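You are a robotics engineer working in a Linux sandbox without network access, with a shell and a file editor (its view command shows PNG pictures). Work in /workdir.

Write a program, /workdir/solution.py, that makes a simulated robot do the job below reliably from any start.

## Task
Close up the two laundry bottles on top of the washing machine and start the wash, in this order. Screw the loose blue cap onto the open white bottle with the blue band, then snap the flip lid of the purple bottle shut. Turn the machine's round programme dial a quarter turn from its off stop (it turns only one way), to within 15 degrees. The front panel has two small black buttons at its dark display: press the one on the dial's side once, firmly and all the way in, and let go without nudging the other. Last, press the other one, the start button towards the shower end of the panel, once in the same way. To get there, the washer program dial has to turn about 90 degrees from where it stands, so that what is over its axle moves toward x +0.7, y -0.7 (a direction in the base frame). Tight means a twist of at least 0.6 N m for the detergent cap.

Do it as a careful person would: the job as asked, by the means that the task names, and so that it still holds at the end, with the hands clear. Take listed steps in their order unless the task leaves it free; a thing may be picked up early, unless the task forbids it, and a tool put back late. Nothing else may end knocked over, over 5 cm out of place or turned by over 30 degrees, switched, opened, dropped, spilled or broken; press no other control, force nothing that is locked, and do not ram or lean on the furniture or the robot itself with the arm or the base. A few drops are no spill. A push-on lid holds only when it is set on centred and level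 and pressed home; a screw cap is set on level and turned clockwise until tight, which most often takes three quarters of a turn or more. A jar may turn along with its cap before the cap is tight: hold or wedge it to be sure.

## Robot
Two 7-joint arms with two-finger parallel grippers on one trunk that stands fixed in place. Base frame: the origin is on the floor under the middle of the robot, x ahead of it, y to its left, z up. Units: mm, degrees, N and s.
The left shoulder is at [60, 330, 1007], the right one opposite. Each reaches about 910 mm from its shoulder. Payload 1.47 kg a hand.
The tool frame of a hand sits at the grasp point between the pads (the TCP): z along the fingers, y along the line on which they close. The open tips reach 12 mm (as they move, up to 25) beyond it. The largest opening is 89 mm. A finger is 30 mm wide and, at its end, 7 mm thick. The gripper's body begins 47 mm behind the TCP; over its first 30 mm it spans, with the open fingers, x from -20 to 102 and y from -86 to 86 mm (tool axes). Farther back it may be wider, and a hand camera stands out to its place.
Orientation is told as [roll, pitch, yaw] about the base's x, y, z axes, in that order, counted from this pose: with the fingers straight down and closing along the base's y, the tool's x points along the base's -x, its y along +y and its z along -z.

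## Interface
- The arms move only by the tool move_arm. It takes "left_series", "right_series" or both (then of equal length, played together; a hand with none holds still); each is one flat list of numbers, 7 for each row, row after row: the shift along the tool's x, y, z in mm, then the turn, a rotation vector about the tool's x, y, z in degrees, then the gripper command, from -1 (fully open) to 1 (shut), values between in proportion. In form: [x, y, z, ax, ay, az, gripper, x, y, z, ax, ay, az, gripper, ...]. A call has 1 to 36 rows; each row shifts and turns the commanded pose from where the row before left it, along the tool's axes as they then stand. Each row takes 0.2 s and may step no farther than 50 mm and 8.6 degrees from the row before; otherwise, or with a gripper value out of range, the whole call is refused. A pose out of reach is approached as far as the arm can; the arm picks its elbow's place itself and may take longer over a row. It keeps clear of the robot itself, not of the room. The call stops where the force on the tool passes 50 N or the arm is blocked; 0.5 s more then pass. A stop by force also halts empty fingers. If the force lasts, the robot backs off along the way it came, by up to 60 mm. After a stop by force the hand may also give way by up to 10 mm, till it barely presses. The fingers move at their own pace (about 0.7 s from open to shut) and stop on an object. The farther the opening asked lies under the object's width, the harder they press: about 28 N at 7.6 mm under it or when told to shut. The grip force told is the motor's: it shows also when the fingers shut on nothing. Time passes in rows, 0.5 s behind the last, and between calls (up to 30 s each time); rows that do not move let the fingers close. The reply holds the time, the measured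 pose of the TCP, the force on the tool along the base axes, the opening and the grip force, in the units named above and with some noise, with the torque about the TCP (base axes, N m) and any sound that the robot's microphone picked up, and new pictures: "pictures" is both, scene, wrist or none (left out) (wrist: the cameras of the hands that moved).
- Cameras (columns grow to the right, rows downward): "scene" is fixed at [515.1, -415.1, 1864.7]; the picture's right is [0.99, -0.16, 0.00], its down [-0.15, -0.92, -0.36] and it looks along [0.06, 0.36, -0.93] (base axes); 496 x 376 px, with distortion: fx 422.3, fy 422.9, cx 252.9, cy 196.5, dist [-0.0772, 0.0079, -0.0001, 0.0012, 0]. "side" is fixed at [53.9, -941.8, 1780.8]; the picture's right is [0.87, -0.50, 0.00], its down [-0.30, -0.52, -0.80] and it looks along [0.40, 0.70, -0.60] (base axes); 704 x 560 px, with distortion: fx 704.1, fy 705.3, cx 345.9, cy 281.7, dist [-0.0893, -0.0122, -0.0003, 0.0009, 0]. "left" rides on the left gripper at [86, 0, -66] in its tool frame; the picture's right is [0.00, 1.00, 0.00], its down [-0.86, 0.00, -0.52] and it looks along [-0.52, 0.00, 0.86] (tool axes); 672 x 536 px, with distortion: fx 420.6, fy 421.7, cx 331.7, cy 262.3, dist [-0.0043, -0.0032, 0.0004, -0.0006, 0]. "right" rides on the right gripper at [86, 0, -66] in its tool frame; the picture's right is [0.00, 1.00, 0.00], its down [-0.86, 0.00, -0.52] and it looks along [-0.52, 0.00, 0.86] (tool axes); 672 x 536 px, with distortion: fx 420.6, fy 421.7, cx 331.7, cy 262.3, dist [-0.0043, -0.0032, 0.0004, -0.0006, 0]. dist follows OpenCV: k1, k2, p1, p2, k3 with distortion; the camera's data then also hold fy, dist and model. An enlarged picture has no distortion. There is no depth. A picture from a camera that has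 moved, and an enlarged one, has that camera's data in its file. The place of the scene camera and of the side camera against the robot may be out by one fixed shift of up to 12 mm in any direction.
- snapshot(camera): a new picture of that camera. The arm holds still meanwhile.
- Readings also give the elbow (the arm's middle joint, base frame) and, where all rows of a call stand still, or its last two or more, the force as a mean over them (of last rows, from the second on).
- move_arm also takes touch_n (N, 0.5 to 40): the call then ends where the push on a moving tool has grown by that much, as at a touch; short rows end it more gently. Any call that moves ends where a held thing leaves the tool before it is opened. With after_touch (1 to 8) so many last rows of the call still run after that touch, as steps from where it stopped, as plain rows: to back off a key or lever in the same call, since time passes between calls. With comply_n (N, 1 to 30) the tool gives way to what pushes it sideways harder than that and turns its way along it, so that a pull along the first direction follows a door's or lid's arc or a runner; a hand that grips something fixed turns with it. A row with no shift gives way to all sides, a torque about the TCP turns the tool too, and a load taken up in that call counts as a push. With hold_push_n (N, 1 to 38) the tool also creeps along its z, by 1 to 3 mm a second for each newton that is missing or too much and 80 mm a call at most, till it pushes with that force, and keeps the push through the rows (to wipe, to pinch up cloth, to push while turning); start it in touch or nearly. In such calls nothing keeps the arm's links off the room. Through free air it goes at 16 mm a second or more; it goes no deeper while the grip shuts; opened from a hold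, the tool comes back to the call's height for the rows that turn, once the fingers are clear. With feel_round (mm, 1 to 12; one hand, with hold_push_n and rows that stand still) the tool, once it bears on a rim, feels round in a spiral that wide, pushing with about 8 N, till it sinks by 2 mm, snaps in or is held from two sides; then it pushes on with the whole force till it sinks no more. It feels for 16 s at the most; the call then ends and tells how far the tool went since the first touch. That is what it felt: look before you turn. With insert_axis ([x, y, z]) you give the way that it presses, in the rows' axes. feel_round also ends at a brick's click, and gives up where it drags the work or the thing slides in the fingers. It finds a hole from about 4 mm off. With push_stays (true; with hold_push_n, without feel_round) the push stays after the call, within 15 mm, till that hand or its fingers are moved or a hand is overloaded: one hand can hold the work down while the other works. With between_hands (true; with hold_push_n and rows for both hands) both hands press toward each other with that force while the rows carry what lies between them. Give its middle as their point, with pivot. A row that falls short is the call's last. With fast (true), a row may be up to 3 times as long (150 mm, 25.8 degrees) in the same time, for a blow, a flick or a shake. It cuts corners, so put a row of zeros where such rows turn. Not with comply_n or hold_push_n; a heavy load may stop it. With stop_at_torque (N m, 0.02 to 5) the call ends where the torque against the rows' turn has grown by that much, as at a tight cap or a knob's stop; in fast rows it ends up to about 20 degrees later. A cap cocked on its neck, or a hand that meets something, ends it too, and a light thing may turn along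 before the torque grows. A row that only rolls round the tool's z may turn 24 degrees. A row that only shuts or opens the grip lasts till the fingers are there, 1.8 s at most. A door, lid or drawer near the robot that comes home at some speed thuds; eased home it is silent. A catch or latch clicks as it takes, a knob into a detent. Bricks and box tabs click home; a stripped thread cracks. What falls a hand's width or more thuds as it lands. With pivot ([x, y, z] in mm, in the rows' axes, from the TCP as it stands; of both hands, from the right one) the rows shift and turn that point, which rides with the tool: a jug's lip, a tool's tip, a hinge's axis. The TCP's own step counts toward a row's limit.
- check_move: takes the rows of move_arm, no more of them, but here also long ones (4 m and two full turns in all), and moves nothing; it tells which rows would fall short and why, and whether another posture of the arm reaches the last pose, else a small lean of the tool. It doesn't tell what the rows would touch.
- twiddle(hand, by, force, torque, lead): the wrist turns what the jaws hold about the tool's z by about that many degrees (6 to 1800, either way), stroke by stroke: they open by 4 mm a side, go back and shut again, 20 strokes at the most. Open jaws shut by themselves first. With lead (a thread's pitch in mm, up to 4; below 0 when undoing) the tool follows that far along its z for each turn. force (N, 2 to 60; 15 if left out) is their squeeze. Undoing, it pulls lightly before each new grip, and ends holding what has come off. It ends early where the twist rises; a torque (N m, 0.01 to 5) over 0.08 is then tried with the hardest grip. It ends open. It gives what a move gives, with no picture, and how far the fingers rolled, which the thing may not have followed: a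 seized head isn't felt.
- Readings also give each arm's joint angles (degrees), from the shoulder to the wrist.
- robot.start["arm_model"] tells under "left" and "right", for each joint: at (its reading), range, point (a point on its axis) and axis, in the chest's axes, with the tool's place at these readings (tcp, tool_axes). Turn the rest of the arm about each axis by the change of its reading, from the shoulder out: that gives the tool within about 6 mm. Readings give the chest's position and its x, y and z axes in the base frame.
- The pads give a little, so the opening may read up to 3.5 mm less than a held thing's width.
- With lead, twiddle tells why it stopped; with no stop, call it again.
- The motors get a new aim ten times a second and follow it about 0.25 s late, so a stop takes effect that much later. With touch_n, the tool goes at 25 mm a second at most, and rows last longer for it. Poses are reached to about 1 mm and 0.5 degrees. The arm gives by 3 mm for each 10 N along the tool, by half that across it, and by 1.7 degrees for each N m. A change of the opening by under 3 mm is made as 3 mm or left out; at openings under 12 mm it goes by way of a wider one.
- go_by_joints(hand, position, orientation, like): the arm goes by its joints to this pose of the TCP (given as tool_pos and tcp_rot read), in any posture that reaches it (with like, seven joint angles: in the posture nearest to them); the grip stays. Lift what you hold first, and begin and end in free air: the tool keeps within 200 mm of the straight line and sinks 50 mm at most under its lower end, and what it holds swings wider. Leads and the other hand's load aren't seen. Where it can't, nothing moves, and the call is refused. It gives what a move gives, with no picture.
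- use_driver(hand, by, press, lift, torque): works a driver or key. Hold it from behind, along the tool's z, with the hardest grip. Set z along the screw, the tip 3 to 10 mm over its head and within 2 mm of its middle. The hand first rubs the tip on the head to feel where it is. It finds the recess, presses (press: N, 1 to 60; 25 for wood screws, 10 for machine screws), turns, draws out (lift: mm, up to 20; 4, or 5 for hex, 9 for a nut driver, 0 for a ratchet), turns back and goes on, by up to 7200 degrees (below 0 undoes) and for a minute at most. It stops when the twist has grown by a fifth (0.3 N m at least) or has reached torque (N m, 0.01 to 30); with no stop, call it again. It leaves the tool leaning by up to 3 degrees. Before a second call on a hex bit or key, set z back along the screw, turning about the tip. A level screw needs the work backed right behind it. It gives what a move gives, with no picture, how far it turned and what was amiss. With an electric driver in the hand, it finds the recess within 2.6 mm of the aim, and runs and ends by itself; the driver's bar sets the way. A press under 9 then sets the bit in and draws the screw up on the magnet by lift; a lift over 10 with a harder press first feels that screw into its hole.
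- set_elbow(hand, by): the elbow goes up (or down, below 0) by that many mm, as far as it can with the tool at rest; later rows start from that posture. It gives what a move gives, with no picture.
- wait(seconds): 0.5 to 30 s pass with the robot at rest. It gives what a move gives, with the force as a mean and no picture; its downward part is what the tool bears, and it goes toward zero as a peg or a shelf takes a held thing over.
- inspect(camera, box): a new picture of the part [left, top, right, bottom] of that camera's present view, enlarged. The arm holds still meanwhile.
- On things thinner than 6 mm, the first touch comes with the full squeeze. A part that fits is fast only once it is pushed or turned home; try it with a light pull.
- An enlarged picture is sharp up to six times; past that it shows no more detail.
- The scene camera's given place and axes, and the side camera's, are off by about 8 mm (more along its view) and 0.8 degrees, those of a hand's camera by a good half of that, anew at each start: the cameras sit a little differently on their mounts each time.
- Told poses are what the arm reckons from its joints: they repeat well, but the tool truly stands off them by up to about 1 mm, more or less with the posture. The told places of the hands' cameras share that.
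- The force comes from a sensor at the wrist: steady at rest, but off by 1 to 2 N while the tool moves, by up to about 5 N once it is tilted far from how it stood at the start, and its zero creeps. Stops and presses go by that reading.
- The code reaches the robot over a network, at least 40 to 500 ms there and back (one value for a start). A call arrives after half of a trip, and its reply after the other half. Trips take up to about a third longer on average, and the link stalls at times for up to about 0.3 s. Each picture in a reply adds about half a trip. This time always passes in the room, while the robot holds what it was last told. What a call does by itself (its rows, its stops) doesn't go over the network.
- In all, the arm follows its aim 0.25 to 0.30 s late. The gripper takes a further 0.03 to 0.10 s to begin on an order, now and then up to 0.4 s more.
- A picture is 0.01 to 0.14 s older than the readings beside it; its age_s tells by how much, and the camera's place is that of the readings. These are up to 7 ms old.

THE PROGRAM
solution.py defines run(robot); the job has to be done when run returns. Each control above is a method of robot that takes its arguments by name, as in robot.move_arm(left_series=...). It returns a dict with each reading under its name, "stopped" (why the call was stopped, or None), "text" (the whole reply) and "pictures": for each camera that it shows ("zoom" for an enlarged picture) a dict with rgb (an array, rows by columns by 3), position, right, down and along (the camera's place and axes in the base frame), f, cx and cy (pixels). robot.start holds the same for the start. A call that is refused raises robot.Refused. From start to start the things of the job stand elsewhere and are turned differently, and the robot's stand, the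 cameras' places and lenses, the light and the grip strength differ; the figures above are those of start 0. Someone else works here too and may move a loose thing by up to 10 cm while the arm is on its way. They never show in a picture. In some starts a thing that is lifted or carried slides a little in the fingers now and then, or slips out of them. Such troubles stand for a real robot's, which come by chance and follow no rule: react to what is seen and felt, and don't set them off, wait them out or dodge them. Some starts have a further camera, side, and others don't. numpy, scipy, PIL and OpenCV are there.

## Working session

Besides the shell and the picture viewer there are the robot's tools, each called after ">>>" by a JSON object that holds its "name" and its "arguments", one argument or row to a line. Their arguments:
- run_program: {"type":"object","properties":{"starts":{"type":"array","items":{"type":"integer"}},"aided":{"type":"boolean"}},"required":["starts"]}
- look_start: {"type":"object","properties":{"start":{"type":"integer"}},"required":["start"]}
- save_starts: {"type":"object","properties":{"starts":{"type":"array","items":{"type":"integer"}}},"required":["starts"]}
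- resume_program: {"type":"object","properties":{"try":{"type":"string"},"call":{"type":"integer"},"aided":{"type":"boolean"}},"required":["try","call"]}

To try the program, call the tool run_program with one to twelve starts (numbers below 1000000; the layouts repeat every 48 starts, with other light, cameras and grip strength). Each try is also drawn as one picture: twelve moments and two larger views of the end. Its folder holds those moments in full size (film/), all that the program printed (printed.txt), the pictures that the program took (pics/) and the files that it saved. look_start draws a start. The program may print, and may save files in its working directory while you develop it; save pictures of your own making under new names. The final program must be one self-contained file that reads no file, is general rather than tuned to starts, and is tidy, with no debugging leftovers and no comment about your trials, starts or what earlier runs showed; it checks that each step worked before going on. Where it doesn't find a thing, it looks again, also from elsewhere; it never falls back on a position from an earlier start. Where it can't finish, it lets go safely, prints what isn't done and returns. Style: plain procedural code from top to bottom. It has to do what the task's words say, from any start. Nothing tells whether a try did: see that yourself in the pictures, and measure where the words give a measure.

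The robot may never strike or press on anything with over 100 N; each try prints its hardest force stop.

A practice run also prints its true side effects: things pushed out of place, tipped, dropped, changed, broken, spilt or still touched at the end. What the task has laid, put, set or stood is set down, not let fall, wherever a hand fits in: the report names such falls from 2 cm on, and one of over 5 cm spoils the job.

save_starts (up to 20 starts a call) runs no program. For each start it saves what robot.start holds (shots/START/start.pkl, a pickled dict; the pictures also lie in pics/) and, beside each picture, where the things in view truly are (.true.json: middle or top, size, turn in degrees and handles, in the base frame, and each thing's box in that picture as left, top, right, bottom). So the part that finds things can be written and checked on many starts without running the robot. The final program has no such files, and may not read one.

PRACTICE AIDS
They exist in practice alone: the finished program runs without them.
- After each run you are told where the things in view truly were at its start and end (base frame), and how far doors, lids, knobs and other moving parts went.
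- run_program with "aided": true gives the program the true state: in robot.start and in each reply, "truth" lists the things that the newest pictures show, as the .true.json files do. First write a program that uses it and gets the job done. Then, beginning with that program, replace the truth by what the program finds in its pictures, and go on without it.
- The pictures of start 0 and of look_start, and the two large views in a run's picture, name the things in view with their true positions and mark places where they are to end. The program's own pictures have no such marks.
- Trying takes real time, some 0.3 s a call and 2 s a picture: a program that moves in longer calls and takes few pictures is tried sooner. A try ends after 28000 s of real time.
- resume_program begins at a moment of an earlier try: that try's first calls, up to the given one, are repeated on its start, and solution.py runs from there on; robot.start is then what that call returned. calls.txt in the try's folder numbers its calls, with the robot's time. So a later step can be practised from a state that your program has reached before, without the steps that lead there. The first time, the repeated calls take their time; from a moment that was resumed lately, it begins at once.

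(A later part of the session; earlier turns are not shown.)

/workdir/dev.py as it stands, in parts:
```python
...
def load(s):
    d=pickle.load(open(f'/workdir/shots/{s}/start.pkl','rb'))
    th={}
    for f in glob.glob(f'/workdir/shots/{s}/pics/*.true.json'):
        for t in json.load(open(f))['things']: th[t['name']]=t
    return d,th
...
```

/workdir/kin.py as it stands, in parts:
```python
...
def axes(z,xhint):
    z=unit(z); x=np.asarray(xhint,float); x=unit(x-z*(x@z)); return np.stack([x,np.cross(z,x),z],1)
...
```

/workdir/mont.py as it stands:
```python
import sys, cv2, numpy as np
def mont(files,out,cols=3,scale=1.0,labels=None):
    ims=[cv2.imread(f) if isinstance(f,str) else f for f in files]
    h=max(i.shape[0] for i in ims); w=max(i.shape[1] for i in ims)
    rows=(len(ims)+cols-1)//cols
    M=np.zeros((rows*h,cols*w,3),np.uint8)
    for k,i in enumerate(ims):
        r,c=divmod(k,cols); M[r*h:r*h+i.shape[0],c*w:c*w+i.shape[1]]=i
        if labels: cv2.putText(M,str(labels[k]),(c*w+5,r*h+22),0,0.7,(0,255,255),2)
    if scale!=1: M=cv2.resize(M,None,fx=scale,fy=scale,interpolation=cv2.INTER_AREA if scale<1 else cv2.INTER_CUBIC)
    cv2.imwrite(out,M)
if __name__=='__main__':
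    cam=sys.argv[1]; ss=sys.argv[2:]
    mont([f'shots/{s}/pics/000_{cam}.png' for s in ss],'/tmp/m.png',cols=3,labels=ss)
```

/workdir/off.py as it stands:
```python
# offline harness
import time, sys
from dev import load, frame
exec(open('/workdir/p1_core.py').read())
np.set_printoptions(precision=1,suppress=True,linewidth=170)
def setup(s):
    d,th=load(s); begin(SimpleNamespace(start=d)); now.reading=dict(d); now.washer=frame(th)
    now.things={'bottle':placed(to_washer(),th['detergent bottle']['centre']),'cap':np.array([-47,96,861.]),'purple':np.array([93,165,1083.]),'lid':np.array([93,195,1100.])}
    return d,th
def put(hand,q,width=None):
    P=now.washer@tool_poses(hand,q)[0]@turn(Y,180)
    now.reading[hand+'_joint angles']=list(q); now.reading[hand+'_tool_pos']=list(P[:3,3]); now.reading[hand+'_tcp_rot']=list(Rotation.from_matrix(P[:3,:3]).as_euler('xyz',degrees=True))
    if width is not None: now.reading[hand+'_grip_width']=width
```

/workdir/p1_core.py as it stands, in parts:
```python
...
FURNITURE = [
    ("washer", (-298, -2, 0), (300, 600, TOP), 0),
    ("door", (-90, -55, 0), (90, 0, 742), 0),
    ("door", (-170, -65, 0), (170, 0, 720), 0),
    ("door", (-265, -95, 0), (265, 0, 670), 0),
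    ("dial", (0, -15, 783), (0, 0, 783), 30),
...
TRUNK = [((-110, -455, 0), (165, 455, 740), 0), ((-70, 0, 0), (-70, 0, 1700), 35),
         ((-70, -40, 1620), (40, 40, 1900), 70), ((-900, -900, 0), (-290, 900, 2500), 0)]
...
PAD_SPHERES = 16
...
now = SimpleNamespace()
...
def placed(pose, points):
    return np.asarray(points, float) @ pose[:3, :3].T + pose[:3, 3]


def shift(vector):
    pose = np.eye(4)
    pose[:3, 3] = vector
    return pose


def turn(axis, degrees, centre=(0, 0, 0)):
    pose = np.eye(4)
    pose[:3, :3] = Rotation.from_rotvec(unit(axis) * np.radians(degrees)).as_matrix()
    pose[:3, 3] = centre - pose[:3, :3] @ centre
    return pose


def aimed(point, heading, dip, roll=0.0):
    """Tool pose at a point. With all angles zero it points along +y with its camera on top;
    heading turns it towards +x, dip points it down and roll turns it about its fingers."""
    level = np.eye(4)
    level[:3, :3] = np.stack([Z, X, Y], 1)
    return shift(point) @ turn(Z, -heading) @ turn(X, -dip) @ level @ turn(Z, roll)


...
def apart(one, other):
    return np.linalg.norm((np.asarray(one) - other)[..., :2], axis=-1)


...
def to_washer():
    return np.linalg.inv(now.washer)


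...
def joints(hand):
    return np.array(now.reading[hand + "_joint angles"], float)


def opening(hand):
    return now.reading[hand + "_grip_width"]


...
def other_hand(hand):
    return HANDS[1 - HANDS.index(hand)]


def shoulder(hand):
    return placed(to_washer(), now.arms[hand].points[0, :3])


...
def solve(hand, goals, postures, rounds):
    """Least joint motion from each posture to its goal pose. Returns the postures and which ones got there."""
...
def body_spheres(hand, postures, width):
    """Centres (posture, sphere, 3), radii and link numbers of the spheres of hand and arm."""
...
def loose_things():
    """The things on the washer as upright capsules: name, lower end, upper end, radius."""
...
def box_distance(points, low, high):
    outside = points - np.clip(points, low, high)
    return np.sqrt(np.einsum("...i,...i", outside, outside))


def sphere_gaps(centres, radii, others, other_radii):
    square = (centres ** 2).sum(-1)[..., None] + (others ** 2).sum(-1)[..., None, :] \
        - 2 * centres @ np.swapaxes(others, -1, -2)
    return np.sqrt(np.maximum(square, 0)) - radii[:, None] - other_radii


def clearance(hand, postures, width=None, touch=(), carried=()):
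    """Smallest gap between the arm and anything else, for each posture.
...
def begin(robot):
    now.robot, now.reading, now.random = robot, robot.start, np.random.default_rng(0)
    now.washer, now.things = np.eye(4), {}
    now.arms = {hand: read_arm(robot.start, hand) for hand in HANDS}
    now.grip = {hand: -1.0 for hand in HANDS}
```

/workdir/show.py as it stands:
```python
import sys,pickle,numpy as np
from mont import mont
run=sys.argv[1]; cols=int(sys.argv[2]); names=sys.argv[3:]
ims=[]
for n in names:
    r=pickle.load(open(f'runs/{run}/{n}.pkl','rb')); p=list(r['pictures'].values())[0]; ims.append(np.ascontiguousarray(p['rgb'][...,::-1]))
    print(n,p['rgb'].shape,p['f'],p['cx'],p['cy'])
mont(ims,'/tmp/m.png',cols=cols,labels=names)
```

```bash
cd /workdir && python show.py 004_start0 3 a1 a2 a3 a4 a5 a6 && cp /tmp/m.png /tmp/m1.png && python show.py 004_start0 3 a7 a8 a9 a10 a11 a12 a13 && cp /tmp/m.png /tmp/m2.png; cat runs/004_start0/printed.txt | head -40
```

```text
a1 (536, 672, 3) 420.6 331.7 262.3
a2 (536, 672, 3) 420.6 331.7 262.3
a3 (538, 672, 3) 1130.0 892.2 291.3
a4 (538, 672, 3) 1887.8 56.0 207.4
a5 (538, 672, 3) 1881.3 -860.0 207.7
a6 (536, 672, 3) 420.6 331.7 262.3
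a7 (536, 672, 3) 420.6 331.7 262.3
a8 (538, 672, 3) 1889.1 622.0 184.9
a9 (536, 672, 3) 420.6 331.7 262.3
a10 (538, 672, 3) 1257.1 152.2 416.1
a11 (563, 704, 3) 1307.3 287.3 341.4
a12 (536, 672, 3) 420.6 331.7 262.3
a13 (538, 672, 3) 1258.2 230.1 278.7
/workdir/runs/004_start0 dict_keys(['stopped', 'text', 'time', 'left_tool_pos', 'left_tcp_rot', 'left_ft_force', 'left_ft_torque', 'left_grip_width', 'left_gripper_force', 'left_joint angles', 'left_elbow', 'right_tool_pos', 'right_tcp_rot', 'right_ft_force', 'right_ft_torque', 'right_grip_width', 'right_gripper_force', 'right_joint angles', 'right_elbow', 'chest position', 'chest axes', 'truth', 'pictures', 'arm_model'])
every row is in reach
ik [ 52.97 -39.29 -57.76 143.02  32.43  23.86 -80.8 ] 0.0015983446059372735
jgo right 2.9 None [ 0.2 -0.5  0.2] [52.8, -39.0, -57.6, 142.8, 32.7, 24.2, -80.9] [ 52.97 -39.29 -57.76 143.02  32.43  23.86 -80.8 ]
time: 2.9
left_tool_pos: [459.3, 54.0, 1229.8]
left_tcp_rot: [0.0, 0.0, 0.0]
left_ft_force: [0.0, -0.2, -0.2]
left_ft_torque: [0.03, 0.0, 0.0]
left_grip_width: 89.0
left_gripper_force: 0.0
left_joint angles: [23.0, 13.6, 16.0, 55.5, -4.0, 111.3, -143.0]
left_elbow: [162.7, 271.1, 1280.0]
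right_tool_pos: [538.2, -320.3, 1050.2]
right_tcp_rot: [-0.1, 59.0, -135.1]
right_ft_force: [0.3, -0.9, 0.3]
right_ft_torque: [0.04, 0.01, 0.05]
right_grip_width: 89.0
right_gripper_force: 0.0
right_joint angles: [52.8, -39.0, -57.6, 142.8, 32.7, 24.2, -80.9]
right_elbow: [-3.0, -486.0, 1251.9]
chest position: [-0.0, 0.1, 1007.1]
chest axes: [[1.0, -0.0001, 0.0], [0.0001, 1.0, 0.0], [0.0, 0.0, 1.0]]
goto right [-0.1  1.6 -0.8] 0.0 [88.5, -106.8, -109.3, 129.5, 18.6, 5.0, -133.9] [-0.2, 0.0, 0.3] 89.0
goto right [ 10.6 -31.5   3.2] 0.0 [90.5, -115.6, -108.9, 135.2, 29.4, -6.8, -150.5] [-0.2, -0.4, -0.3] 89.0
goto right [0.1 0.  0.6] 0.1 [94.7, -108.3, -88.2, 149.7, 34.1, -24.3, -134.6] [-0.5, -0.1, -0.4] 89.0
goto right [-0.1 -0.8  0.5] 0.1 [124.9, -84.9, -74.1, 115.6, 44.8, -21.1, -125.0] [-0.2, -0.4, 0.0] 89.0
taken
```

View /tmp/m1.png

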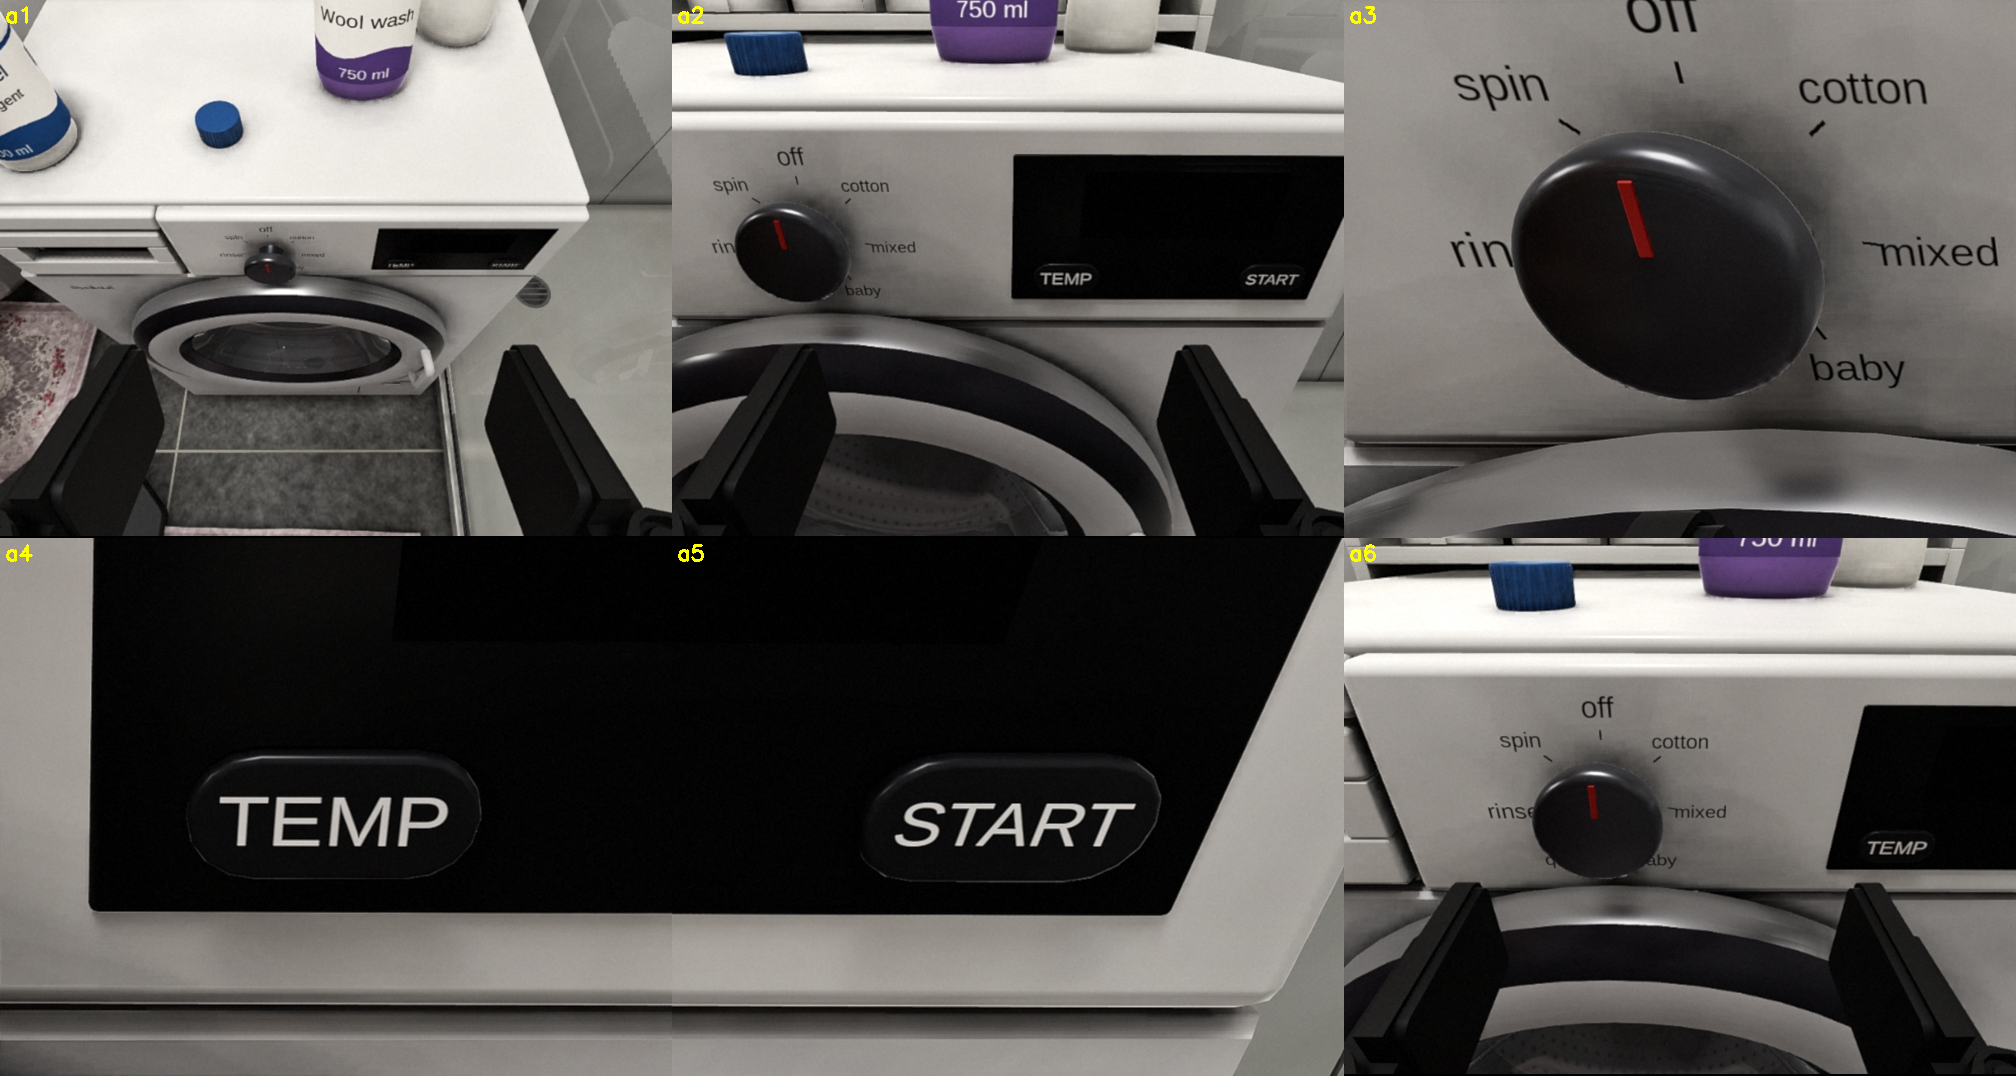

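View /tmp/m2.png

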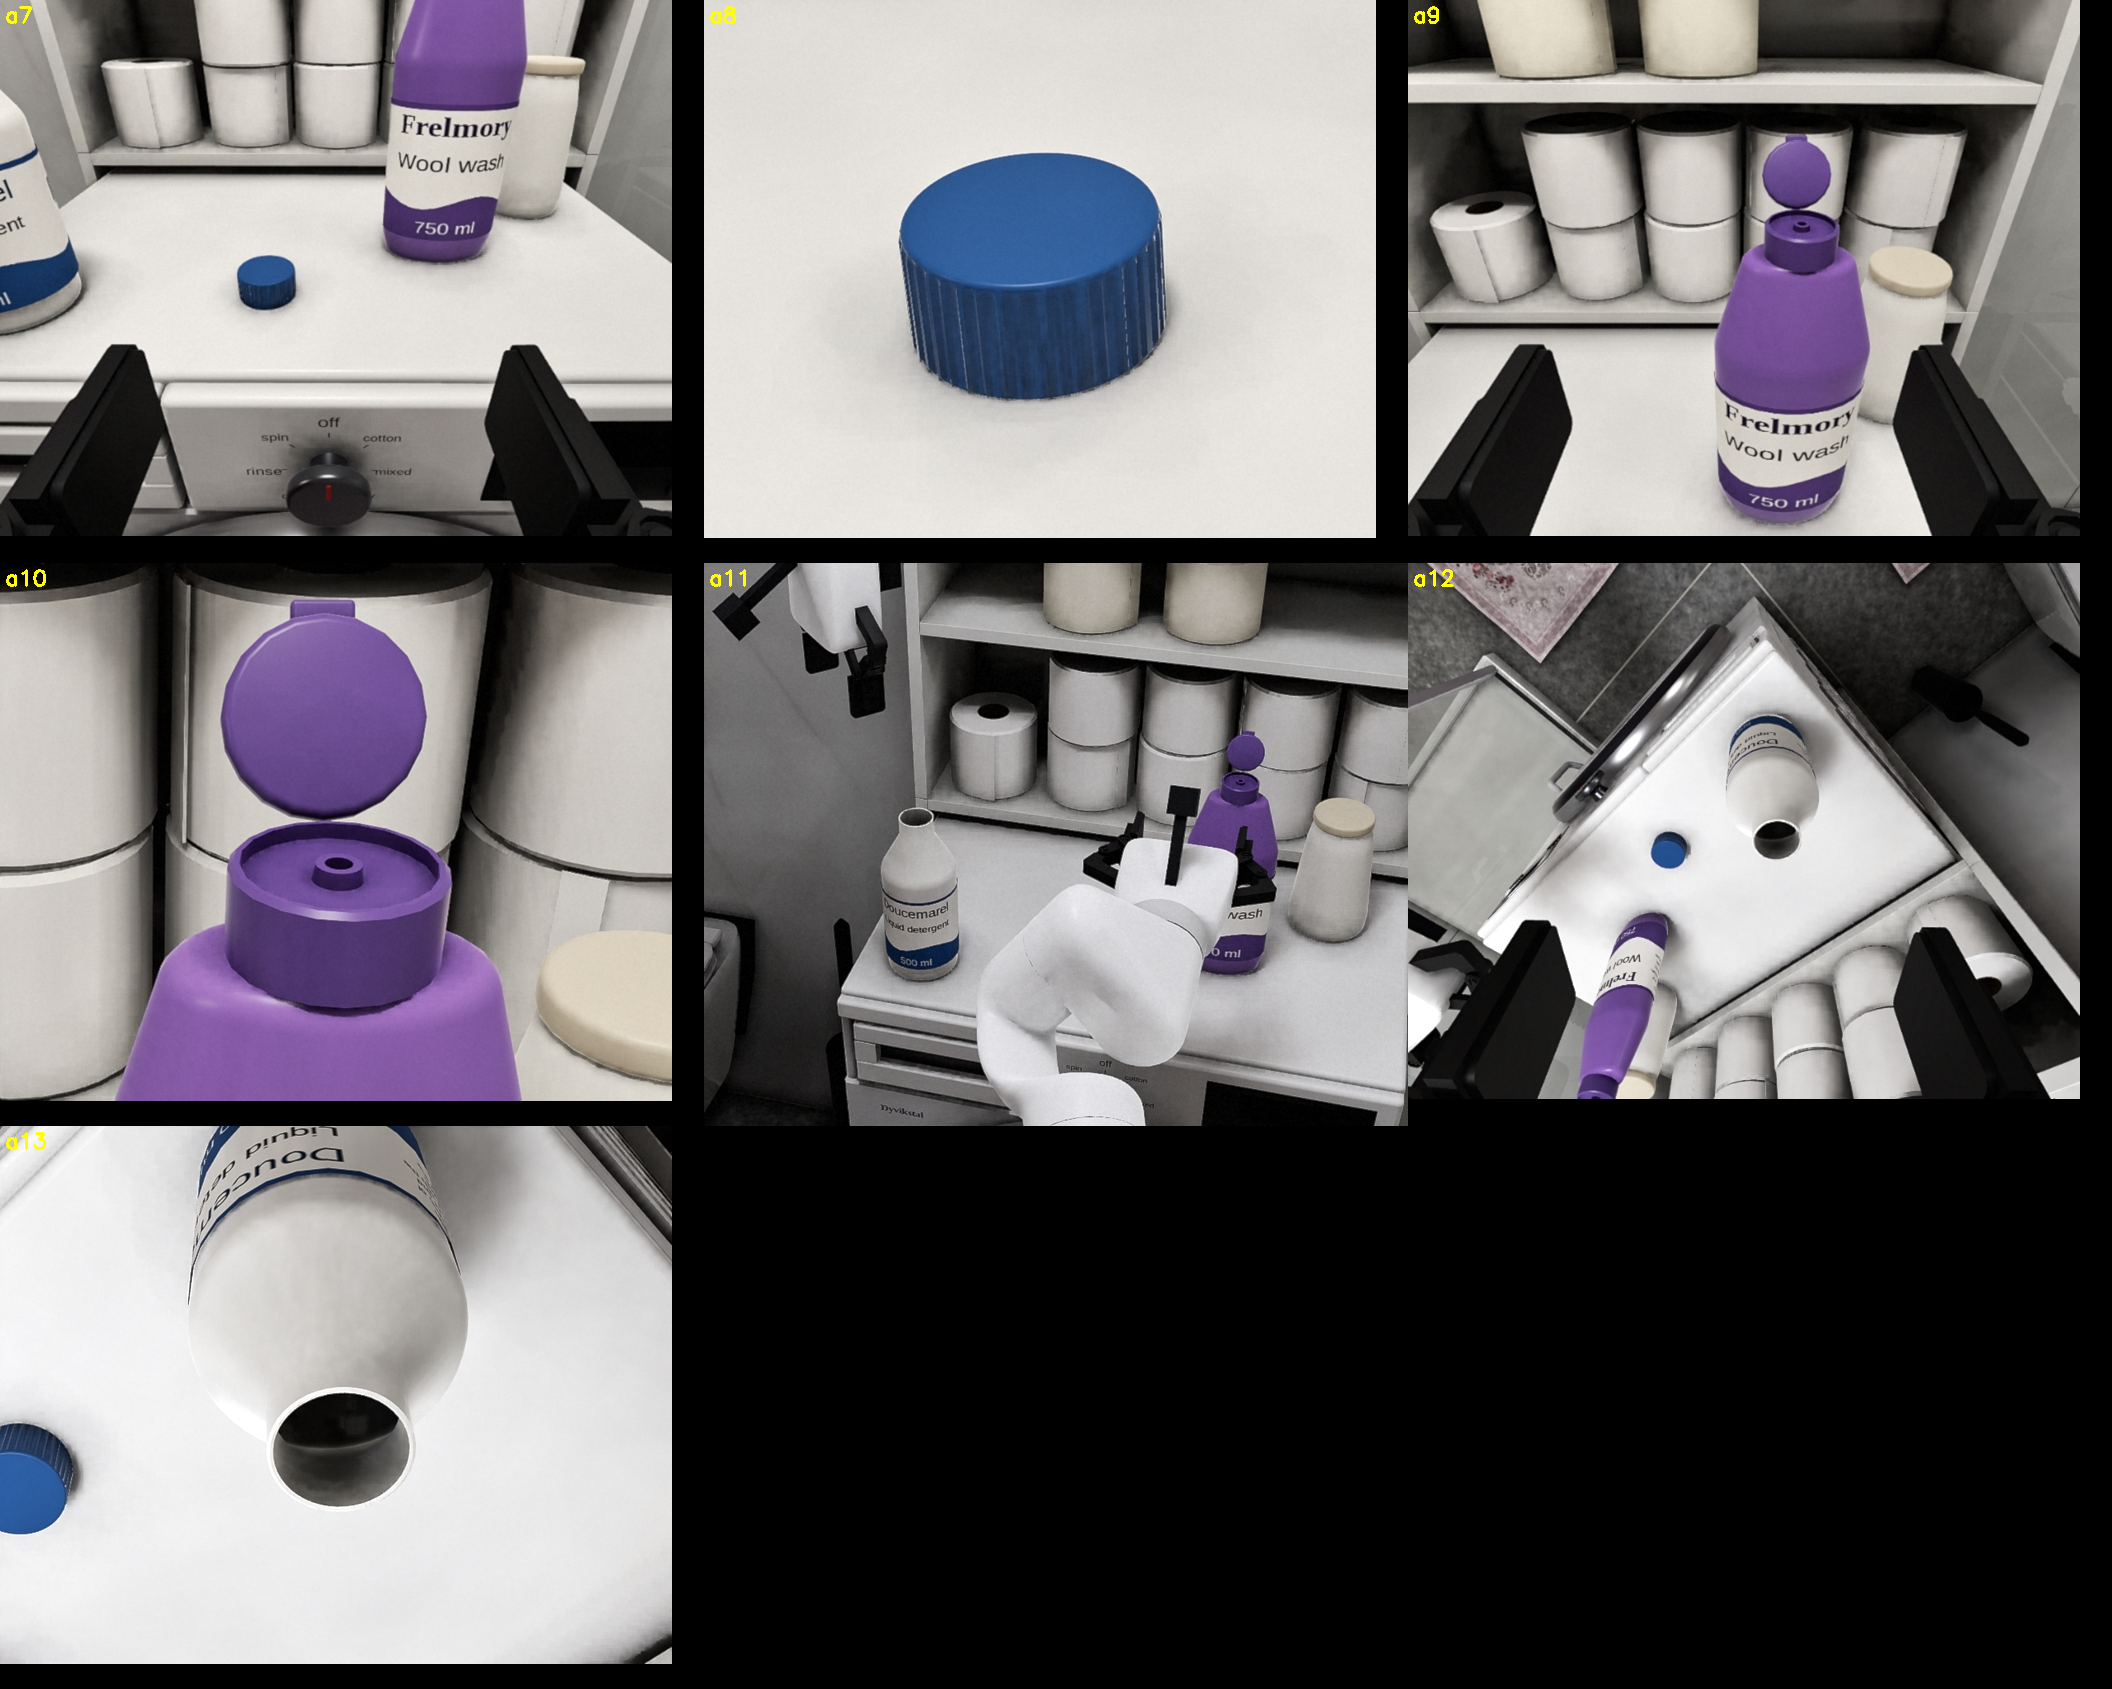

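```bash
cd /workdir && cat > p2a_cam.py <<'EOF'


# ------------------------------------------------------------------ cameras

# Edges of one open finger as its hand's camera sees them, in the tool frame: two ends, number of samples.
FINGER_EDGES = [((13.66, 52.35, 10.79), (13.68, 52.40, -0.19), 8), ((13.69, 53.42, -6.19), (13.73, 53.50, -21.16), 10),
                ((13.36, 51.50, 12.61), (13.36, 48.50, 12.61), 4), ((10.99, 44.53, 12.00), (-10.01, 44.56, 11.99), 12),
                ((-15.05, 44.34, 5.97), (-15.07, 44.28, -20.04), 14)]


def view_of(picture, hand=None):
    """A picture with its camera's pose in the base frame; a hand's camera is set right on its mount."""
    pose = shift(picture["position"])
    pose[:3, :3] = Rotation.from_matrix(np.c_[picture["right"], picture["down"], picture["along"]]).as_matrix()
    view = SimpleNamespace(rgb=picture["rgb"].astype(np.float32), pose=pose, hand=hand, dist=picture.get("dist"),
                           focal=np.array([picture["f"], picture.get("fy", picture["f"])]),
                           centre=np.array([picture["cx"], picture["cy"]]))
    return nudged(view, now.mount_error[hand]) if hand else view


def nudged(view, error):
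    """The view with its camera shifted and turned by six values, in the camera's own axes."""
    change = shift(error[:3])
    change[:3, :3] = Rotation.from_rotvec(error[3:6], degrees=True).as_matrix()
    return SimpleNamespace(**{**vars(view), "pose": view.pose @ change})


def project(view, points, frame=None):
    """Pixels of points that are given in the washer's frame, or in another frame."""
    seen = placed(np.linalg.inv(view.pose) @ (now.washer if frame is None else frame), points)
    flat = seen[..., :2] / np.maximum(seen[..., 2:], 1.0)
    if view.dist is not None:
        k1, k2, p1, p2, k3 = view.dist
        x, y = np.moveaxis(np.clip(flat, -1.3, 1.3), -1, 0)
        square = x * x + y * y
        flat = flat * (1 + square * (k1 + square * (k2 + square * k3)))[..., None] + np.stack(
            [2 * p1 * x * y + p2 * (square + 2 * x * x), 2 * p2 * x * y + p1 * (square + 2 * y * y)], -1)
    return view.centre + view.focal * flat


def eye(view):
    return placed(to_washer(), view.pose[:3, 3])


def on_plane(view, pixels, axis, level):
    """Where the rays through the pixels meet the plane on which one coordinate has this level."""
    matrix = np.array([[view.focal[0], 0, view.centre[0]], [0, view.focal[1], view.centre[1]], [0, 0, 1]])
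    pixels = np.asarray(pixels, float)
    flat = cv2.undistortPoints(pixels.reshape(-1, 1, 2), matrix, None if view.dist is None else np.array(view.dist))
    rays = np.c_[flat[:, 0], np.ones(len(flat))] @ (to_washer() @ view.pose)[:3, :3].T
    points = eye(view) + rays * ((level - eye(view)[axis]) / rays[:, axis])[:, None]
    return points.reshape(*pixels.shape[:-1], 3)


def in_picture(view, pixels, border=2):
    height, width = view.rgb.shape[:2]
    return ((pixels > border) & (pixels < np.array([width, height]) - 1 - border)).all(-1)


def sample(image, pixels):
    return map_coordinates(image, [pixels[..., 1], pixels[..., 0]], order=1, mode="nearest")


def calibrate(hand, brightest):
    """Find how the hand's camera sits on its mount from the outline of the open fingers.
    brightest holds, for each pixel, the most light that it has shown so far. Returns the share of the outline seen."""
    told = view_of(now.robot.start["pictures"][hand])
    frame = shift(now.robot.start[hand + "_tool_pos"]) @ turn(Y, 180)
    frame[:3, :3] = Rotation.from_euler("xyz", now.robot.start[hand + "_tcp_rot"], degrees=True).as_matrix() \
        @ frame[:3, :3]
    points = np.concatenate([np.linspace(first, last, count) * (1, side, 1)
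                             for side in (1, -1) for first, last, count in FINGER_EDGES])
    ways = np.concatenate([np.tile(np.subtract(last, first) * (1, side, 1), (count, 1))
                           for side in (1, -1) for first, last, count in FINGER_EDGES])
    middles = np.c_[np.full(len(points), 5), 47 * np.sign(points[:, 1]), np.full(len(points), -5)]
    grey, error = cv2.GaussianBlur(brightest, (0, 0), 0.7), np.zeros(7)
    for reach in (24, 12, 6, 3, 3):
        view = nudged(told, error)
        pixels = project(view, points, frame)
        along = project(view, points + 0.01 * ways, frame) - pixels
        normals = along[:, ::-1] * (1, -1) / np.linalg.norm(along, axis=1, keepdims=True)
        normals *= np.sign(((pixels - project(view, middles, frame)) * normals).sum(1, keepdims=True))
        offsets = np.arange(-reach, reach + 0.01, 0.25)
        light = sample(grey, pixels[:, None] + offsets[:, None] * normals[:, None])
        rise = np.gradient(light, axis=1) * (np.minimum.accumulate(light, 1) < 60) \
            * (np.maximum.accumulate(light, 1) <= light + 1) / (light + 20 if reach > 4 else 1)
        weights = np.clip(rise - 0.5 * rise.max(1, keepdims=True), 0, None) \
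            * (np.abs(np.arange(len(offsets)) - rise.argmax(1)[:, None]) <= 8)
        edges = pixels + ((weights * offsets).sum(1) / (weights.sum(1) + 1e-9))[:, None] * normals
        seen = (light[:, -1] - light[:, 0] > 60) & (light[:, 0] < 60)

        def misfit(values):
            off = ((project(nudged(told, values), points, frame) - edges) * normals).sum(1) + values[6]
            return np.r_[off[seen] / 0.3, 2 * values / (3, 3, 3, 0.3, 0.3, 0.3, 0.3)]

        error = least_squares(misfit, error, loss="soft_l1").x
    share = (np.abs(misfit(error)[:-7]) < 2).sum() / len(points)
    if share > 0.5:
        now.mount_error[hand] = error
    return share
EOF
sed -i 's/    now.grip = {hand: -1.0 for hand in HANDS}/    now.grip = {hand: -1.0 for hand in HANDS}\n    now.mount_error = {hand: np.zeros(6) for hand in HANDS}/' p1_core.py
sed -i "s#exec(open('/workdir/p1_core.py').read())#import glob,pickle\nfor _f in sorted(glob.glob('/workdir/p[0-9]*.py')): exec(compile(open(_f).read(),_f,'exec'))#" off.py
cat > t10.py <<'EOF'
from off import *
np.set_printoptions(precision=2)
d,th=setup(0)
R={n:pickle.load(open(f'runs/004_start0/{n}.pkl','rb')) for n in [f'a{i}' for i in range(1,14)]}
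pic=lambda n:list(R[n]['pictures'].values())[0]
for names in (['a1'],['a7'],['a9'],['a1','a2','a6','a7','a9']):
    b=np.max([pic(n)['rgb'].mean(2) for n in names],0).astype(np.float32)
    print(names,calibrate('right',b),now.mount_error['right'])
print(calibrate('left',pic('a12')['rgb'].mean(2).astype(np.float32)),now.mount_error['left'])
print({k:placed(to_washer(),v['centre']) for k,v in th.items()})
pickle.dump(now.mount_error,open('/tmp/me.pkl','wb'))
# display corners
for n in ('a1','a2','a6'):
    v=view_of(pic(n),'right'); g=v.rgb.mean(2); m=(g<45).astype(np.uint8)
    N,L,st,ce=cv2.connectedComponentsWithStats(m)
    k=L[tuple(project(v,(125,0,800)).round().astype(int)[::-1])]
    c=max(cv2.findContours((L==k).astype(np.uint8),0,1)[0],key=len)[:,0]
    P=on_plane(v,c,1,0); print(n,P.min(0),P.max(0), np.percentile(P[:,0],[5,95]),np.percentile(P[:,2],[5,95]))
EOF
python t10.py
```

```text
['a1'] 0.6145833333333334 [ 1.43  1.71  1.24  0.    0.14 -0.09  0.01]
['a7'] 0.78125 [ 1.31  1.11  1.67 -0.37  0.23 -0.13 -0.08]
['a9'] 0.9270833333333334 [ 0.68  1.06  1.74 -0.41  0.5  -0.18 -0.13]
['a1', 'a2', 'a6', 'a7', 'a9'] 0.9375 [ 0.7   1.22  1.62 -0.31  0.5  -0.18 -0.19]
0.71875 [ 1.51 -2.56  1.74  0.03 -0.12 -0.98  0.07]
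{'detergent bottle': array([-224.15,   82.73,  945.  ]), 'wool wash flip lid': array([  93.34,  197.99, 1098.  ]), 'washer program dial': array([  0.71, -17.68, 783.  ]), 'washer temperature button': array([135.06,  -2.12, 758.  ]), 'washer start button': array([248.19,  -2.12, 758.  ]), 'detergent cap': array([-46.67,  96.17, 861.  ]), 'toilet roll': array([-115.97,  425.68, 1172.  ])}
a1 [109.48  -0.   735.27] [281.02   0.   817.95] [110.24 279.95] [735.33 817.84]
a2 [107.09   0.   739.96] [277.61   0.   823.98] [107.29 276.91] [740.08 823.7 ]
a6 [106.6    0.   739.98] [203.19   0.   824.14] [106.89 197.15] [740.07 824.  ]
```

```bash
cd /workdir && cat >> off.py <<'EOF'
def why(hand,q,width=None,touch=(),carried=(),n=4):
    centres,radii,links=body_spheres(hand,np.atleast_2d(q),opening(hand) if width is None else width); c=centres[0]; out=[]
    for name,low,high,r in FURNITURE+loose_things():
        if name in carried: continue
        g=box_distance(c,low,high)-r-radii; g[links==0]=999
        if name in touch: g[:PAD_SPHERES]=999
        out.append((round(g.min(),1),name,int(g.argmin()),int(links[g.argmin()])))
    for k,(low,high,r) in enumerate(TRUNK):
        g=box_distance(placed(now.washer,c),low,high)-r-10-radii; g[links==0]=999; out.append((round(g.min(),1),'trunk%d'%k,int(g.argmin()),int(links[g.argmin()])))
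    o=other_hand(hand); oc,orr,_=body_spheres(o,joints(o)[None],opening(o)); g=sphere_gaps(c,radii,oc[0],orr)-15; out.append((round(g.min(),1),'other',int(g.min(1).argmin()),int(links[g.min(1).argmin()])))
    hand_end=(links==6)&(np.arange(len(links))>=PAD_SPHERES//2)
    for k,(far,near,spare) in enumerate(((links>=4,links<=1,10),(links==6,(links==2)|(links==3),5),(hand_end&(radii<30),links==4,-10))):
        out.append((round(sphere_gaps(c[far],radii[far],c[near],radii[near]).min()-spare,1),'self%d'%k))
    return [tuple(float(x) if isinstance(x,np.floating) else x for x in o) for o in sorted(out,key=lambda o:o[0])[:n]]
EOF
cat > t11.py <<'EOF'
from off import *
setup(45); print(why('left',joints('left')))
setup(0); h='right'
lim=now.arms[h].limits; print(lim)
for r in (-90,-45,0):
  for dip in (0,15,30):
    for v in (-90,-35):
        G=aimed((0,v,783),0,dip,r)
        seeds=np.clip(joints(h)+60*now.random.normal(size=(300,7)),lim[:,0]+20,lim[:,1]-20)
        q,ok=solve(h,G,seeds,40); q=q[ok]
        if len(q)==0: print(r,dip,v,'none'); continue
        g=clearance(h,q,touch=('dial',)); print(r,dip,v,len(q),(g>4).sum(),q[g.argmax()],why(h,q[g.argmax()],touch=('dial',)))
EOF
python t11.py
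```

```text
[(10.2, 'shelves', 32, 6), (101.4, 'self2'), (106.7, 'self1'), (147.9, 'washer', 37, 1)]
[[-175.  175.]
 [-116.  118.]
 [-175.  175.]
 [  -3.  181.]
 [-175.  175.]
 [ -95.  178.]
 [-175.  175.]]
-90 0 -90 41 41 [ 146.1  -75.3 -156.3  118.8  -66.9  -72.7 -109.9] [(17.3, 'door', 4, 6), (22.4, 'door', 4, 6), (50.5, 'door', 16, 6), (75.3, 'washer', 12, 6)]
-90 0 -35 43 0 [-21.3  46.5  20.4 125.7 127.1  72.5  88.7] [(-7.0, 'door', 0, 6), (-5.3, 'door', 16, 6), (20.0, 'washer', 12, 6), (25.5, 'door', 17, 6)]
-90 15 -90 105 105 [ 107.2  -90.8 -122.1  140.6  -30.7  -26.6 -167.5] [(28.5, 'door', 4, 6), (35.3, 'door', 4, 6), (57.7, 'door', 4, 6), (63.1, 'washer', 12, 6)]
-90 15 -35 92 0 [ 119.   -90.9 -120.   132.3  -28.4  -29.8 -163.8] [(-7.0, 'door', 0, 6), (7.7, 'door', 0, 6), (8.1, 'washer', 12, 6), (29.0, 'dial', 19, 6)]
-90 30 -90 191 191 [ 122.6  -61.7 -128.1  141.4  -29.   -30.2 -140.6] [(41.1, 'door', 4, 6), (47.6, 'door', 4, 6), (52.0, 'washer', 12, 6), (57.8, 'dial', 19, 6)]
-90 30 -35 190 0 [ 123.7  -73.5 -116.3  111.2 -170.     3.4   -0.5] [(-7.0, 'door', 0, 6), (-3.6, 'washer', 12, 6), (11.1, 'door', 0, 6), (24.1, 'dial', 19, 6)]
-45 0 -90 64 64 [  71.7   87.5  -54.8  138.9 -165.5  114.6 -161.9] [(22.6, 'door', 0, 6), (22.8, 'door', 0, 6), (64.8, 'door', 16, 6), (75.6, 'washer', 0, 6)]
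-45 0 -35 65 0 [  79.8   98.1  -59.5  130.4 -156.6  101.4 -152.4] [(-6.1, 'door', 2, 6), (9.2, 'door', 16, 6), (20.1, 'washer', 0, 6), (32.3, 'dial', 16, 6)]
-45 15 -90 169 169 [ 100.8 -102.5 -110.1  142.6   10.1  -24.5 -165.4] [(30.6, 'door', 0, 6), (32.0, 'door', 4, 6), (56.4, 'trunk0', 49, 3), (65.0, 'washer', 12, 6)]
-45 15 -35 161 0 [  86.7  104.6  -68.5  134.1 -170.    94.8 -141. ] [(-6.3, 'door', 0, 6), (9.6, 'washer', 12, 6), (15.7, 'door', 0, 6), (30.0, 'dial', 19, 6)]
-45 30 -90 163 163 [ 114.6  -72.9 -113.8  143.4    3.5  -27.6 -131.8] [(39.4, 'door', 4, 6), (40.7, 'door', 0, 6), (56.0, 'washer', 12, 6), (63.5, 'dial', 19, 6)]
-45 30 -35 158 0 [ 26.4  54.9 -32.3 119.3 -48.3 -70.6 -16.6] [(-3.7, 'door', 0, 6), (0.8, 'washer', 12, 6), (18.3, 'door', 0, 6), (26.9, 'dial', 19, 6)]
0 0 -90 89 89 [  26.5   46.7  -29.6  136.6  142.3  102.7 -163.1] [(36.6, 'door', 0, 6), (50.6, 'door', 0, 6), (75.4, 'washer', 4, 6), (78.7, 'dial', 16, 6)]
0 0 -35 99 99 [  86.4  109.8  -61.   129.3 -147.    95.4  -98. ] [(20.3, 'washer', 12, 6), (25.1, 'door', 0, 6), (32.8, 'dial', 16, 6), (37.9, 'trunk0', 51, 3)]
0 15 -90 139 139 [  86.5  103.5  -64.7  142.5 -168.3  103.4  -97.9] [(37.7, 'door', 0, 6), (50.6, 'door', 0, 6), (73.2, 'washer', 4, 6), (78.0, 'dial', 16, 6)]
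0 15 -35 116 116 [ 114.7  -98.5 -112.6  134.3   -8.2  -27.4  -98. ] [(18.4, 'washer', 12, 6), (23.7, 'door', 0, 6), (32.6, 'dial', 19, 6), (45.7, 'door', 0, 6)]
0 30 -90 169 169 [-52.1  57.2  45.1 139.5 -39.5 -33.3 -37.1] [(39.2, 'door', 0, 6), (51.1, 'door', 0, 6), (71.6, 'washer', 4, 6), (75.6, 'dial', 16, 6)]
0 30 -35 185 185 [  49.1   36.6  -41.7  127.7  132.9   56.7 -141.8] [(16.7, 'washer', 4, 6), (23.5, 'door', 8, 6), (31.7, 'dial', 16, 6), (45.5, 'door', 8, 6)]
```

```bash
cd /workdir && cat > t12.py <<'EOF'
from off import *
for s in range(48):
    d,th=setup(s); b=now.things['bottle']; c=now.things['cap']
    L,R=shoulder('left'),shoulder('right')
    print(s,'L',L[:2].round(),'R',R[:2].round(),'b',b[:2].round(),'Lb %d Rb %d | Lc %d Rc %d | Lp %d Rp %d'%(apart(L,b),apart(R,b),apart(L,c),apart(R,c),apart(L,now.things['purple']),apart(R,now.things['purple'])), 'bc %d bp %d'%(apart(b,c),apart(b,now.things['purple'])))
EOF
python t12.py
```

```text
0 L [-738.  -78.] R [-271. -545.] b [-224.   83.] Lb 538 Rb 629 | Lc 712 Rc 679 | Lp 865 Rp 797 bc 177 bp 327
1 L [-688.  -28.] R [-221. -495.] b [-179.  251.] Lb 580 Rb 747 | Lc 652 Rc 615 | Lp 804 Rp 730 bc 203 bp 285
2 L [-688.  -79.] R [-221. -545.] b [-248.  187.] Lb 513 Rb 733 | Lc 664 Rc 664 | Lp 818 Rp 776 bc 220 bp 341
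3 L [-687.  -28.] R [-221. -495.] b [ -5. 289.] Lb 752 Rb 813 | Lc 652 Rc 615 | Lp 803 Rp 730 bc 197 bp 158
4 L [-687.  -28.] R [-221. -495.] b [-107.  205.] Lb 624 Rb 709 | Lc 652 Rc 615 | Lp 803 Rp 730 bc 124 bp 204
5 L [-688. -128.] R [-221. -595.] b [-199.  207.] Lb 593 Rb 802 | Lc 679 Rc 712 | Lp 834 Rp 822 bc 188 bp 294
6 L [-688.  -78.] R [-221. -545.] b [-171.  221.] Lb 597 Rb 767 | Lc 664 Rc 664 | Lp 818 Rp 776 bc 175 bp 269
7 L [-688. -128.] R [-221. -595.] b [-23. 289.] Lb 784 Rb 905 | Lc 678 Rc 712 | Lp 833 Rp 822 bc 194 bp 170
8 L [-737.  -79.] R [-271. -545.] b [ 70. 288.] Lb 886 Rb 899 | Lc 712 Rc 679 | Lp 865 Rp 797 bc 224 bp 124
9 L [-688.  -78.] R [-221. -545.] b [-242.  245.] Lb 550 Rb 789 | Lc 664 Rc 664 | Lp 817 Rp 776 bc 245 bp 344
10 L [-687.  -28.] R [-221. -495.] b [-115.  241.] Lb 632 Rb 743 | Lc 652 Rc 615 | Lp 803 Rp 730 bc 160 bp 221
11 L [-738.  -28.] R [-272. -495.] b [-255.  133.] Lb 509 Rb 628 | Lc 702 Rc 632 | Lp 853 Rp 754 bc 210 bp 349
12 L [-737.  -78.] R [-271. -545.] b [-55. 300.] Lb 780 Rb 871 | Lc 712 Rc 679 | Lp 865 Rp 797 bc 203 bp 200
13 L [-688.   22.] R [-221. -445.] b [-16. 211.] Lb 697 Rb 687 | Lc 645 Rc 568 | Lp 793 Rp 685 bc 119 bp 118
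14 L [-688.   22.] R [-221. -445.] b [-169.  131.] Lb 530 Rb 577 | Lc 645 Rc 568 | Lp 794 Rp 685 bc 126 bp 264
15 L [-737.  -79.] R [-271. -545.] b [-98. 188.] Lb 693 Rb 753 | Lc 712 Rc 679 | Lp 865 Rp 798 bc 105 bp 191
16 L [-688. -128.] R [-221. -595.] b [-224.  240.] Lb 591 Rb 834 | Lc 678 Rc 712 | Lp 834 Rp 822 bc 228 bp 325
17 L [-688.  -78.] R [-221. -545.] b [-167.  129.] Lb 560 Rb 675 | Lc 664 Rc 664 | Lp 818 Rp 776 bc 124 bp 262
18 L [-738.  -78.] R [-271. -545.] b [-47. 271.] Lb 773 Rb 845 | Lc 712 Rc 679 | Lp 865 Rp 797 bc 174 bp 175
19 L [-688. -128.] R [-221. -595.] b [-57. 226.] Lb 723 Rb 836 | Lc 679 Rc 712 | Lp 834 Rp 822 bc 129 bp 162
20 L [-688. -128.] R [-221. -594.] b [-180.  272.] Lb 646 Rb 867 | Lc 679 Rc 712 | Lp 834 Rp 821 bc 219 bp 292
21 L [-437.  -24.] R [-437. -684.] b [-199.   55.] Lb 250 Rb 776 | Lc 407 Rc 871 | Lp 562 Rp 1000 bc 157 bp 312
22 L [-487.   26.] R [-487. -634.] b [-234.  285.] Lb 362 Rb 953 | Lc 445 Rc 852 | Lp 596 Rp 987 bc 265 bp 348
23 L [-688.  -79.] R [-221. -545.] b [-167.  242.] Lb 611 Rb 788 | Lc 664 Rc 664 | Lp 818 Rp 776 bc 188 bp 270
24 L [-738.  -28.] R [-272. -495.] b [-173.  120.] Lb 584 Rb 622 | Lc 702 Rc 632 | Lp 853 Rp 753 bc 128 bp 270
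25 L [-437.   26.] R [-437. -634.] b [-248.  120.] Lb 211 Rb 777 | Lc 396 Rc 827 | Lp 547 Rp 958 bc 202 bp 343
26 L [-688.  -79.] R [-221. -545.] b [-95. 211.] Lb 659 Rb 767 | Lc 664 Rc 664 | Lp 818 Rp 776 bc 125 bp 194
27 L [-688.   22.] R [-221. -445.] b [-240.  291.] Lb 522 Rb 736 | Lc 645 Rc 568 | Lp 794 Rp 685 bc 274 bp 356
28 L [-688.  -78.] R [-221. -545.] b [-65. 264.] Lb 711 Rb 824 | Lc 664 Rc 664 | Lp 818 Rp 776 bc 169 bp 186
29 L [-688.  -78.] R [-221. -545.] b [-24. 238.] Lb 735 Rb 807 | Lc 664 Rc 664 | Lp 818 Rp 776 bc 143 bp 137
30 L [-687.  -28.] R [-221. -495.] b [-235.  269.] Lb 541 Rb 763 | Lc 652 Rc 615 | Lp 803 Rp 730 bc 255 bp 343
31 L [-437.  -24.] R [-437. -684.] b [-146.   83.] Lb 310 Rb 820 | Lc 408 Rc 872 | Lp 562 Rp 1001 bc 99 bp 252
32 L [-437.   26.] R [-437. -634.] b [-216.  251.] Lb 315 Rb 912 | Lc 396 Rc 827 | Lp 548 Rp 959 bc 229 bp 320
33 L [-437.   26.] R [-437. -634.] b [-193.  164.] Lb 280 Rb 834 | Lc 395 Rc 827 | Lp 547 Rp 958 bc 161 bp 286
34 L [-738.  -29.] R [-271. -495.] b [-238.   57.] Lb 507 Rb 552 | Lc 702 Rc 632 | Lp 853 Rp 754 bc 194 bp 347
35 L [-688.   22.] R [-221. -445.] b [-264.  175.] Lb 450 Rb 621 | Lc 645 Rc 568 | Lp 793 Rp 686 bc 231 bp 357
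36 L [-687.  -28.] R [-221. -495.] b [-103.  268.] Lb 655 Rb 771 | Lc 652 Rc 615 | Lp 803 Rp 730 bc 180 bp 220
37 L [-738.   22.] R [-271. -445.] b [-104.  194.] Lb 656 Rb 660 | Lc 694 Rc 585 | Lp 842 Rp 709 bc 113 bp 199
38 L [-688.   22.] R [-221. -445.] b [-249.  102.] Lb 446 Rb 547 | Lc 645 Rc 568 | Lp 793 Rp 686 bc 201 bp 347
39 L [-688.   22.] R [-221. -445.] b [-245.  117.] Lb 453 Rb 562 | Lc 645 Rc 567 | Lp 793 Rp 685 bc 198 bp 341
40 L [-487.   26.] R [-487. -634.] b [-107.  235.] Lb 433 Rb 948 | Lc 445 Rc 852 | Lp 596 Rp 987 bc 151 bp 211
41 L [-688.  -79.] R [-221. -545.] b [-229.  284.] Lb 585 Rb 829 | Lc 664 Rc 664 | Lp 818 Rp 776 bc 261 bp 343
42 L [-687.  -28.] R [-220. -495.] b [-168.  124.] Lb 541 Rb 620 | Lc 652 Rc 615 | Lp 803 Rp 730 bc 123 bp 263
43 L [-688.   22.] R [-221. -445.] b [-136.  250.] Lb 596 Rb 699 | Lc 645 Rc 567 | Lp 793 Rp 685 bc 177 bp 244
44 L [-688. -128.] R [-221. -595.] b [-181.  195.] Lb 601 Rb 790 | Lc 678 Rc 712 | Lp 834 Rp 821 bc 166 bp 275
45 L [-487.   26.] R [-487. -634.] b [ 61. 275.] Lb 601 Rb 1061 | Lc 445 Rc 852 | Lp 596 Rp 987 bc 209 bp 114
46 L [-687.  -28.] R [-221. -495.] b [-92. 246.] Lb 655 Rb 752 | Lc 652 Rc 615 | Lp 804 Rp 730 bc 156 bp 201
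47 L [-738.  -28.] R [-272. -495.] b [ -6. 286.] Lb 796 Rb 825 | Lc 702 Rc 632 | Lp 853 Rp 753 bc 194 bp 156
```

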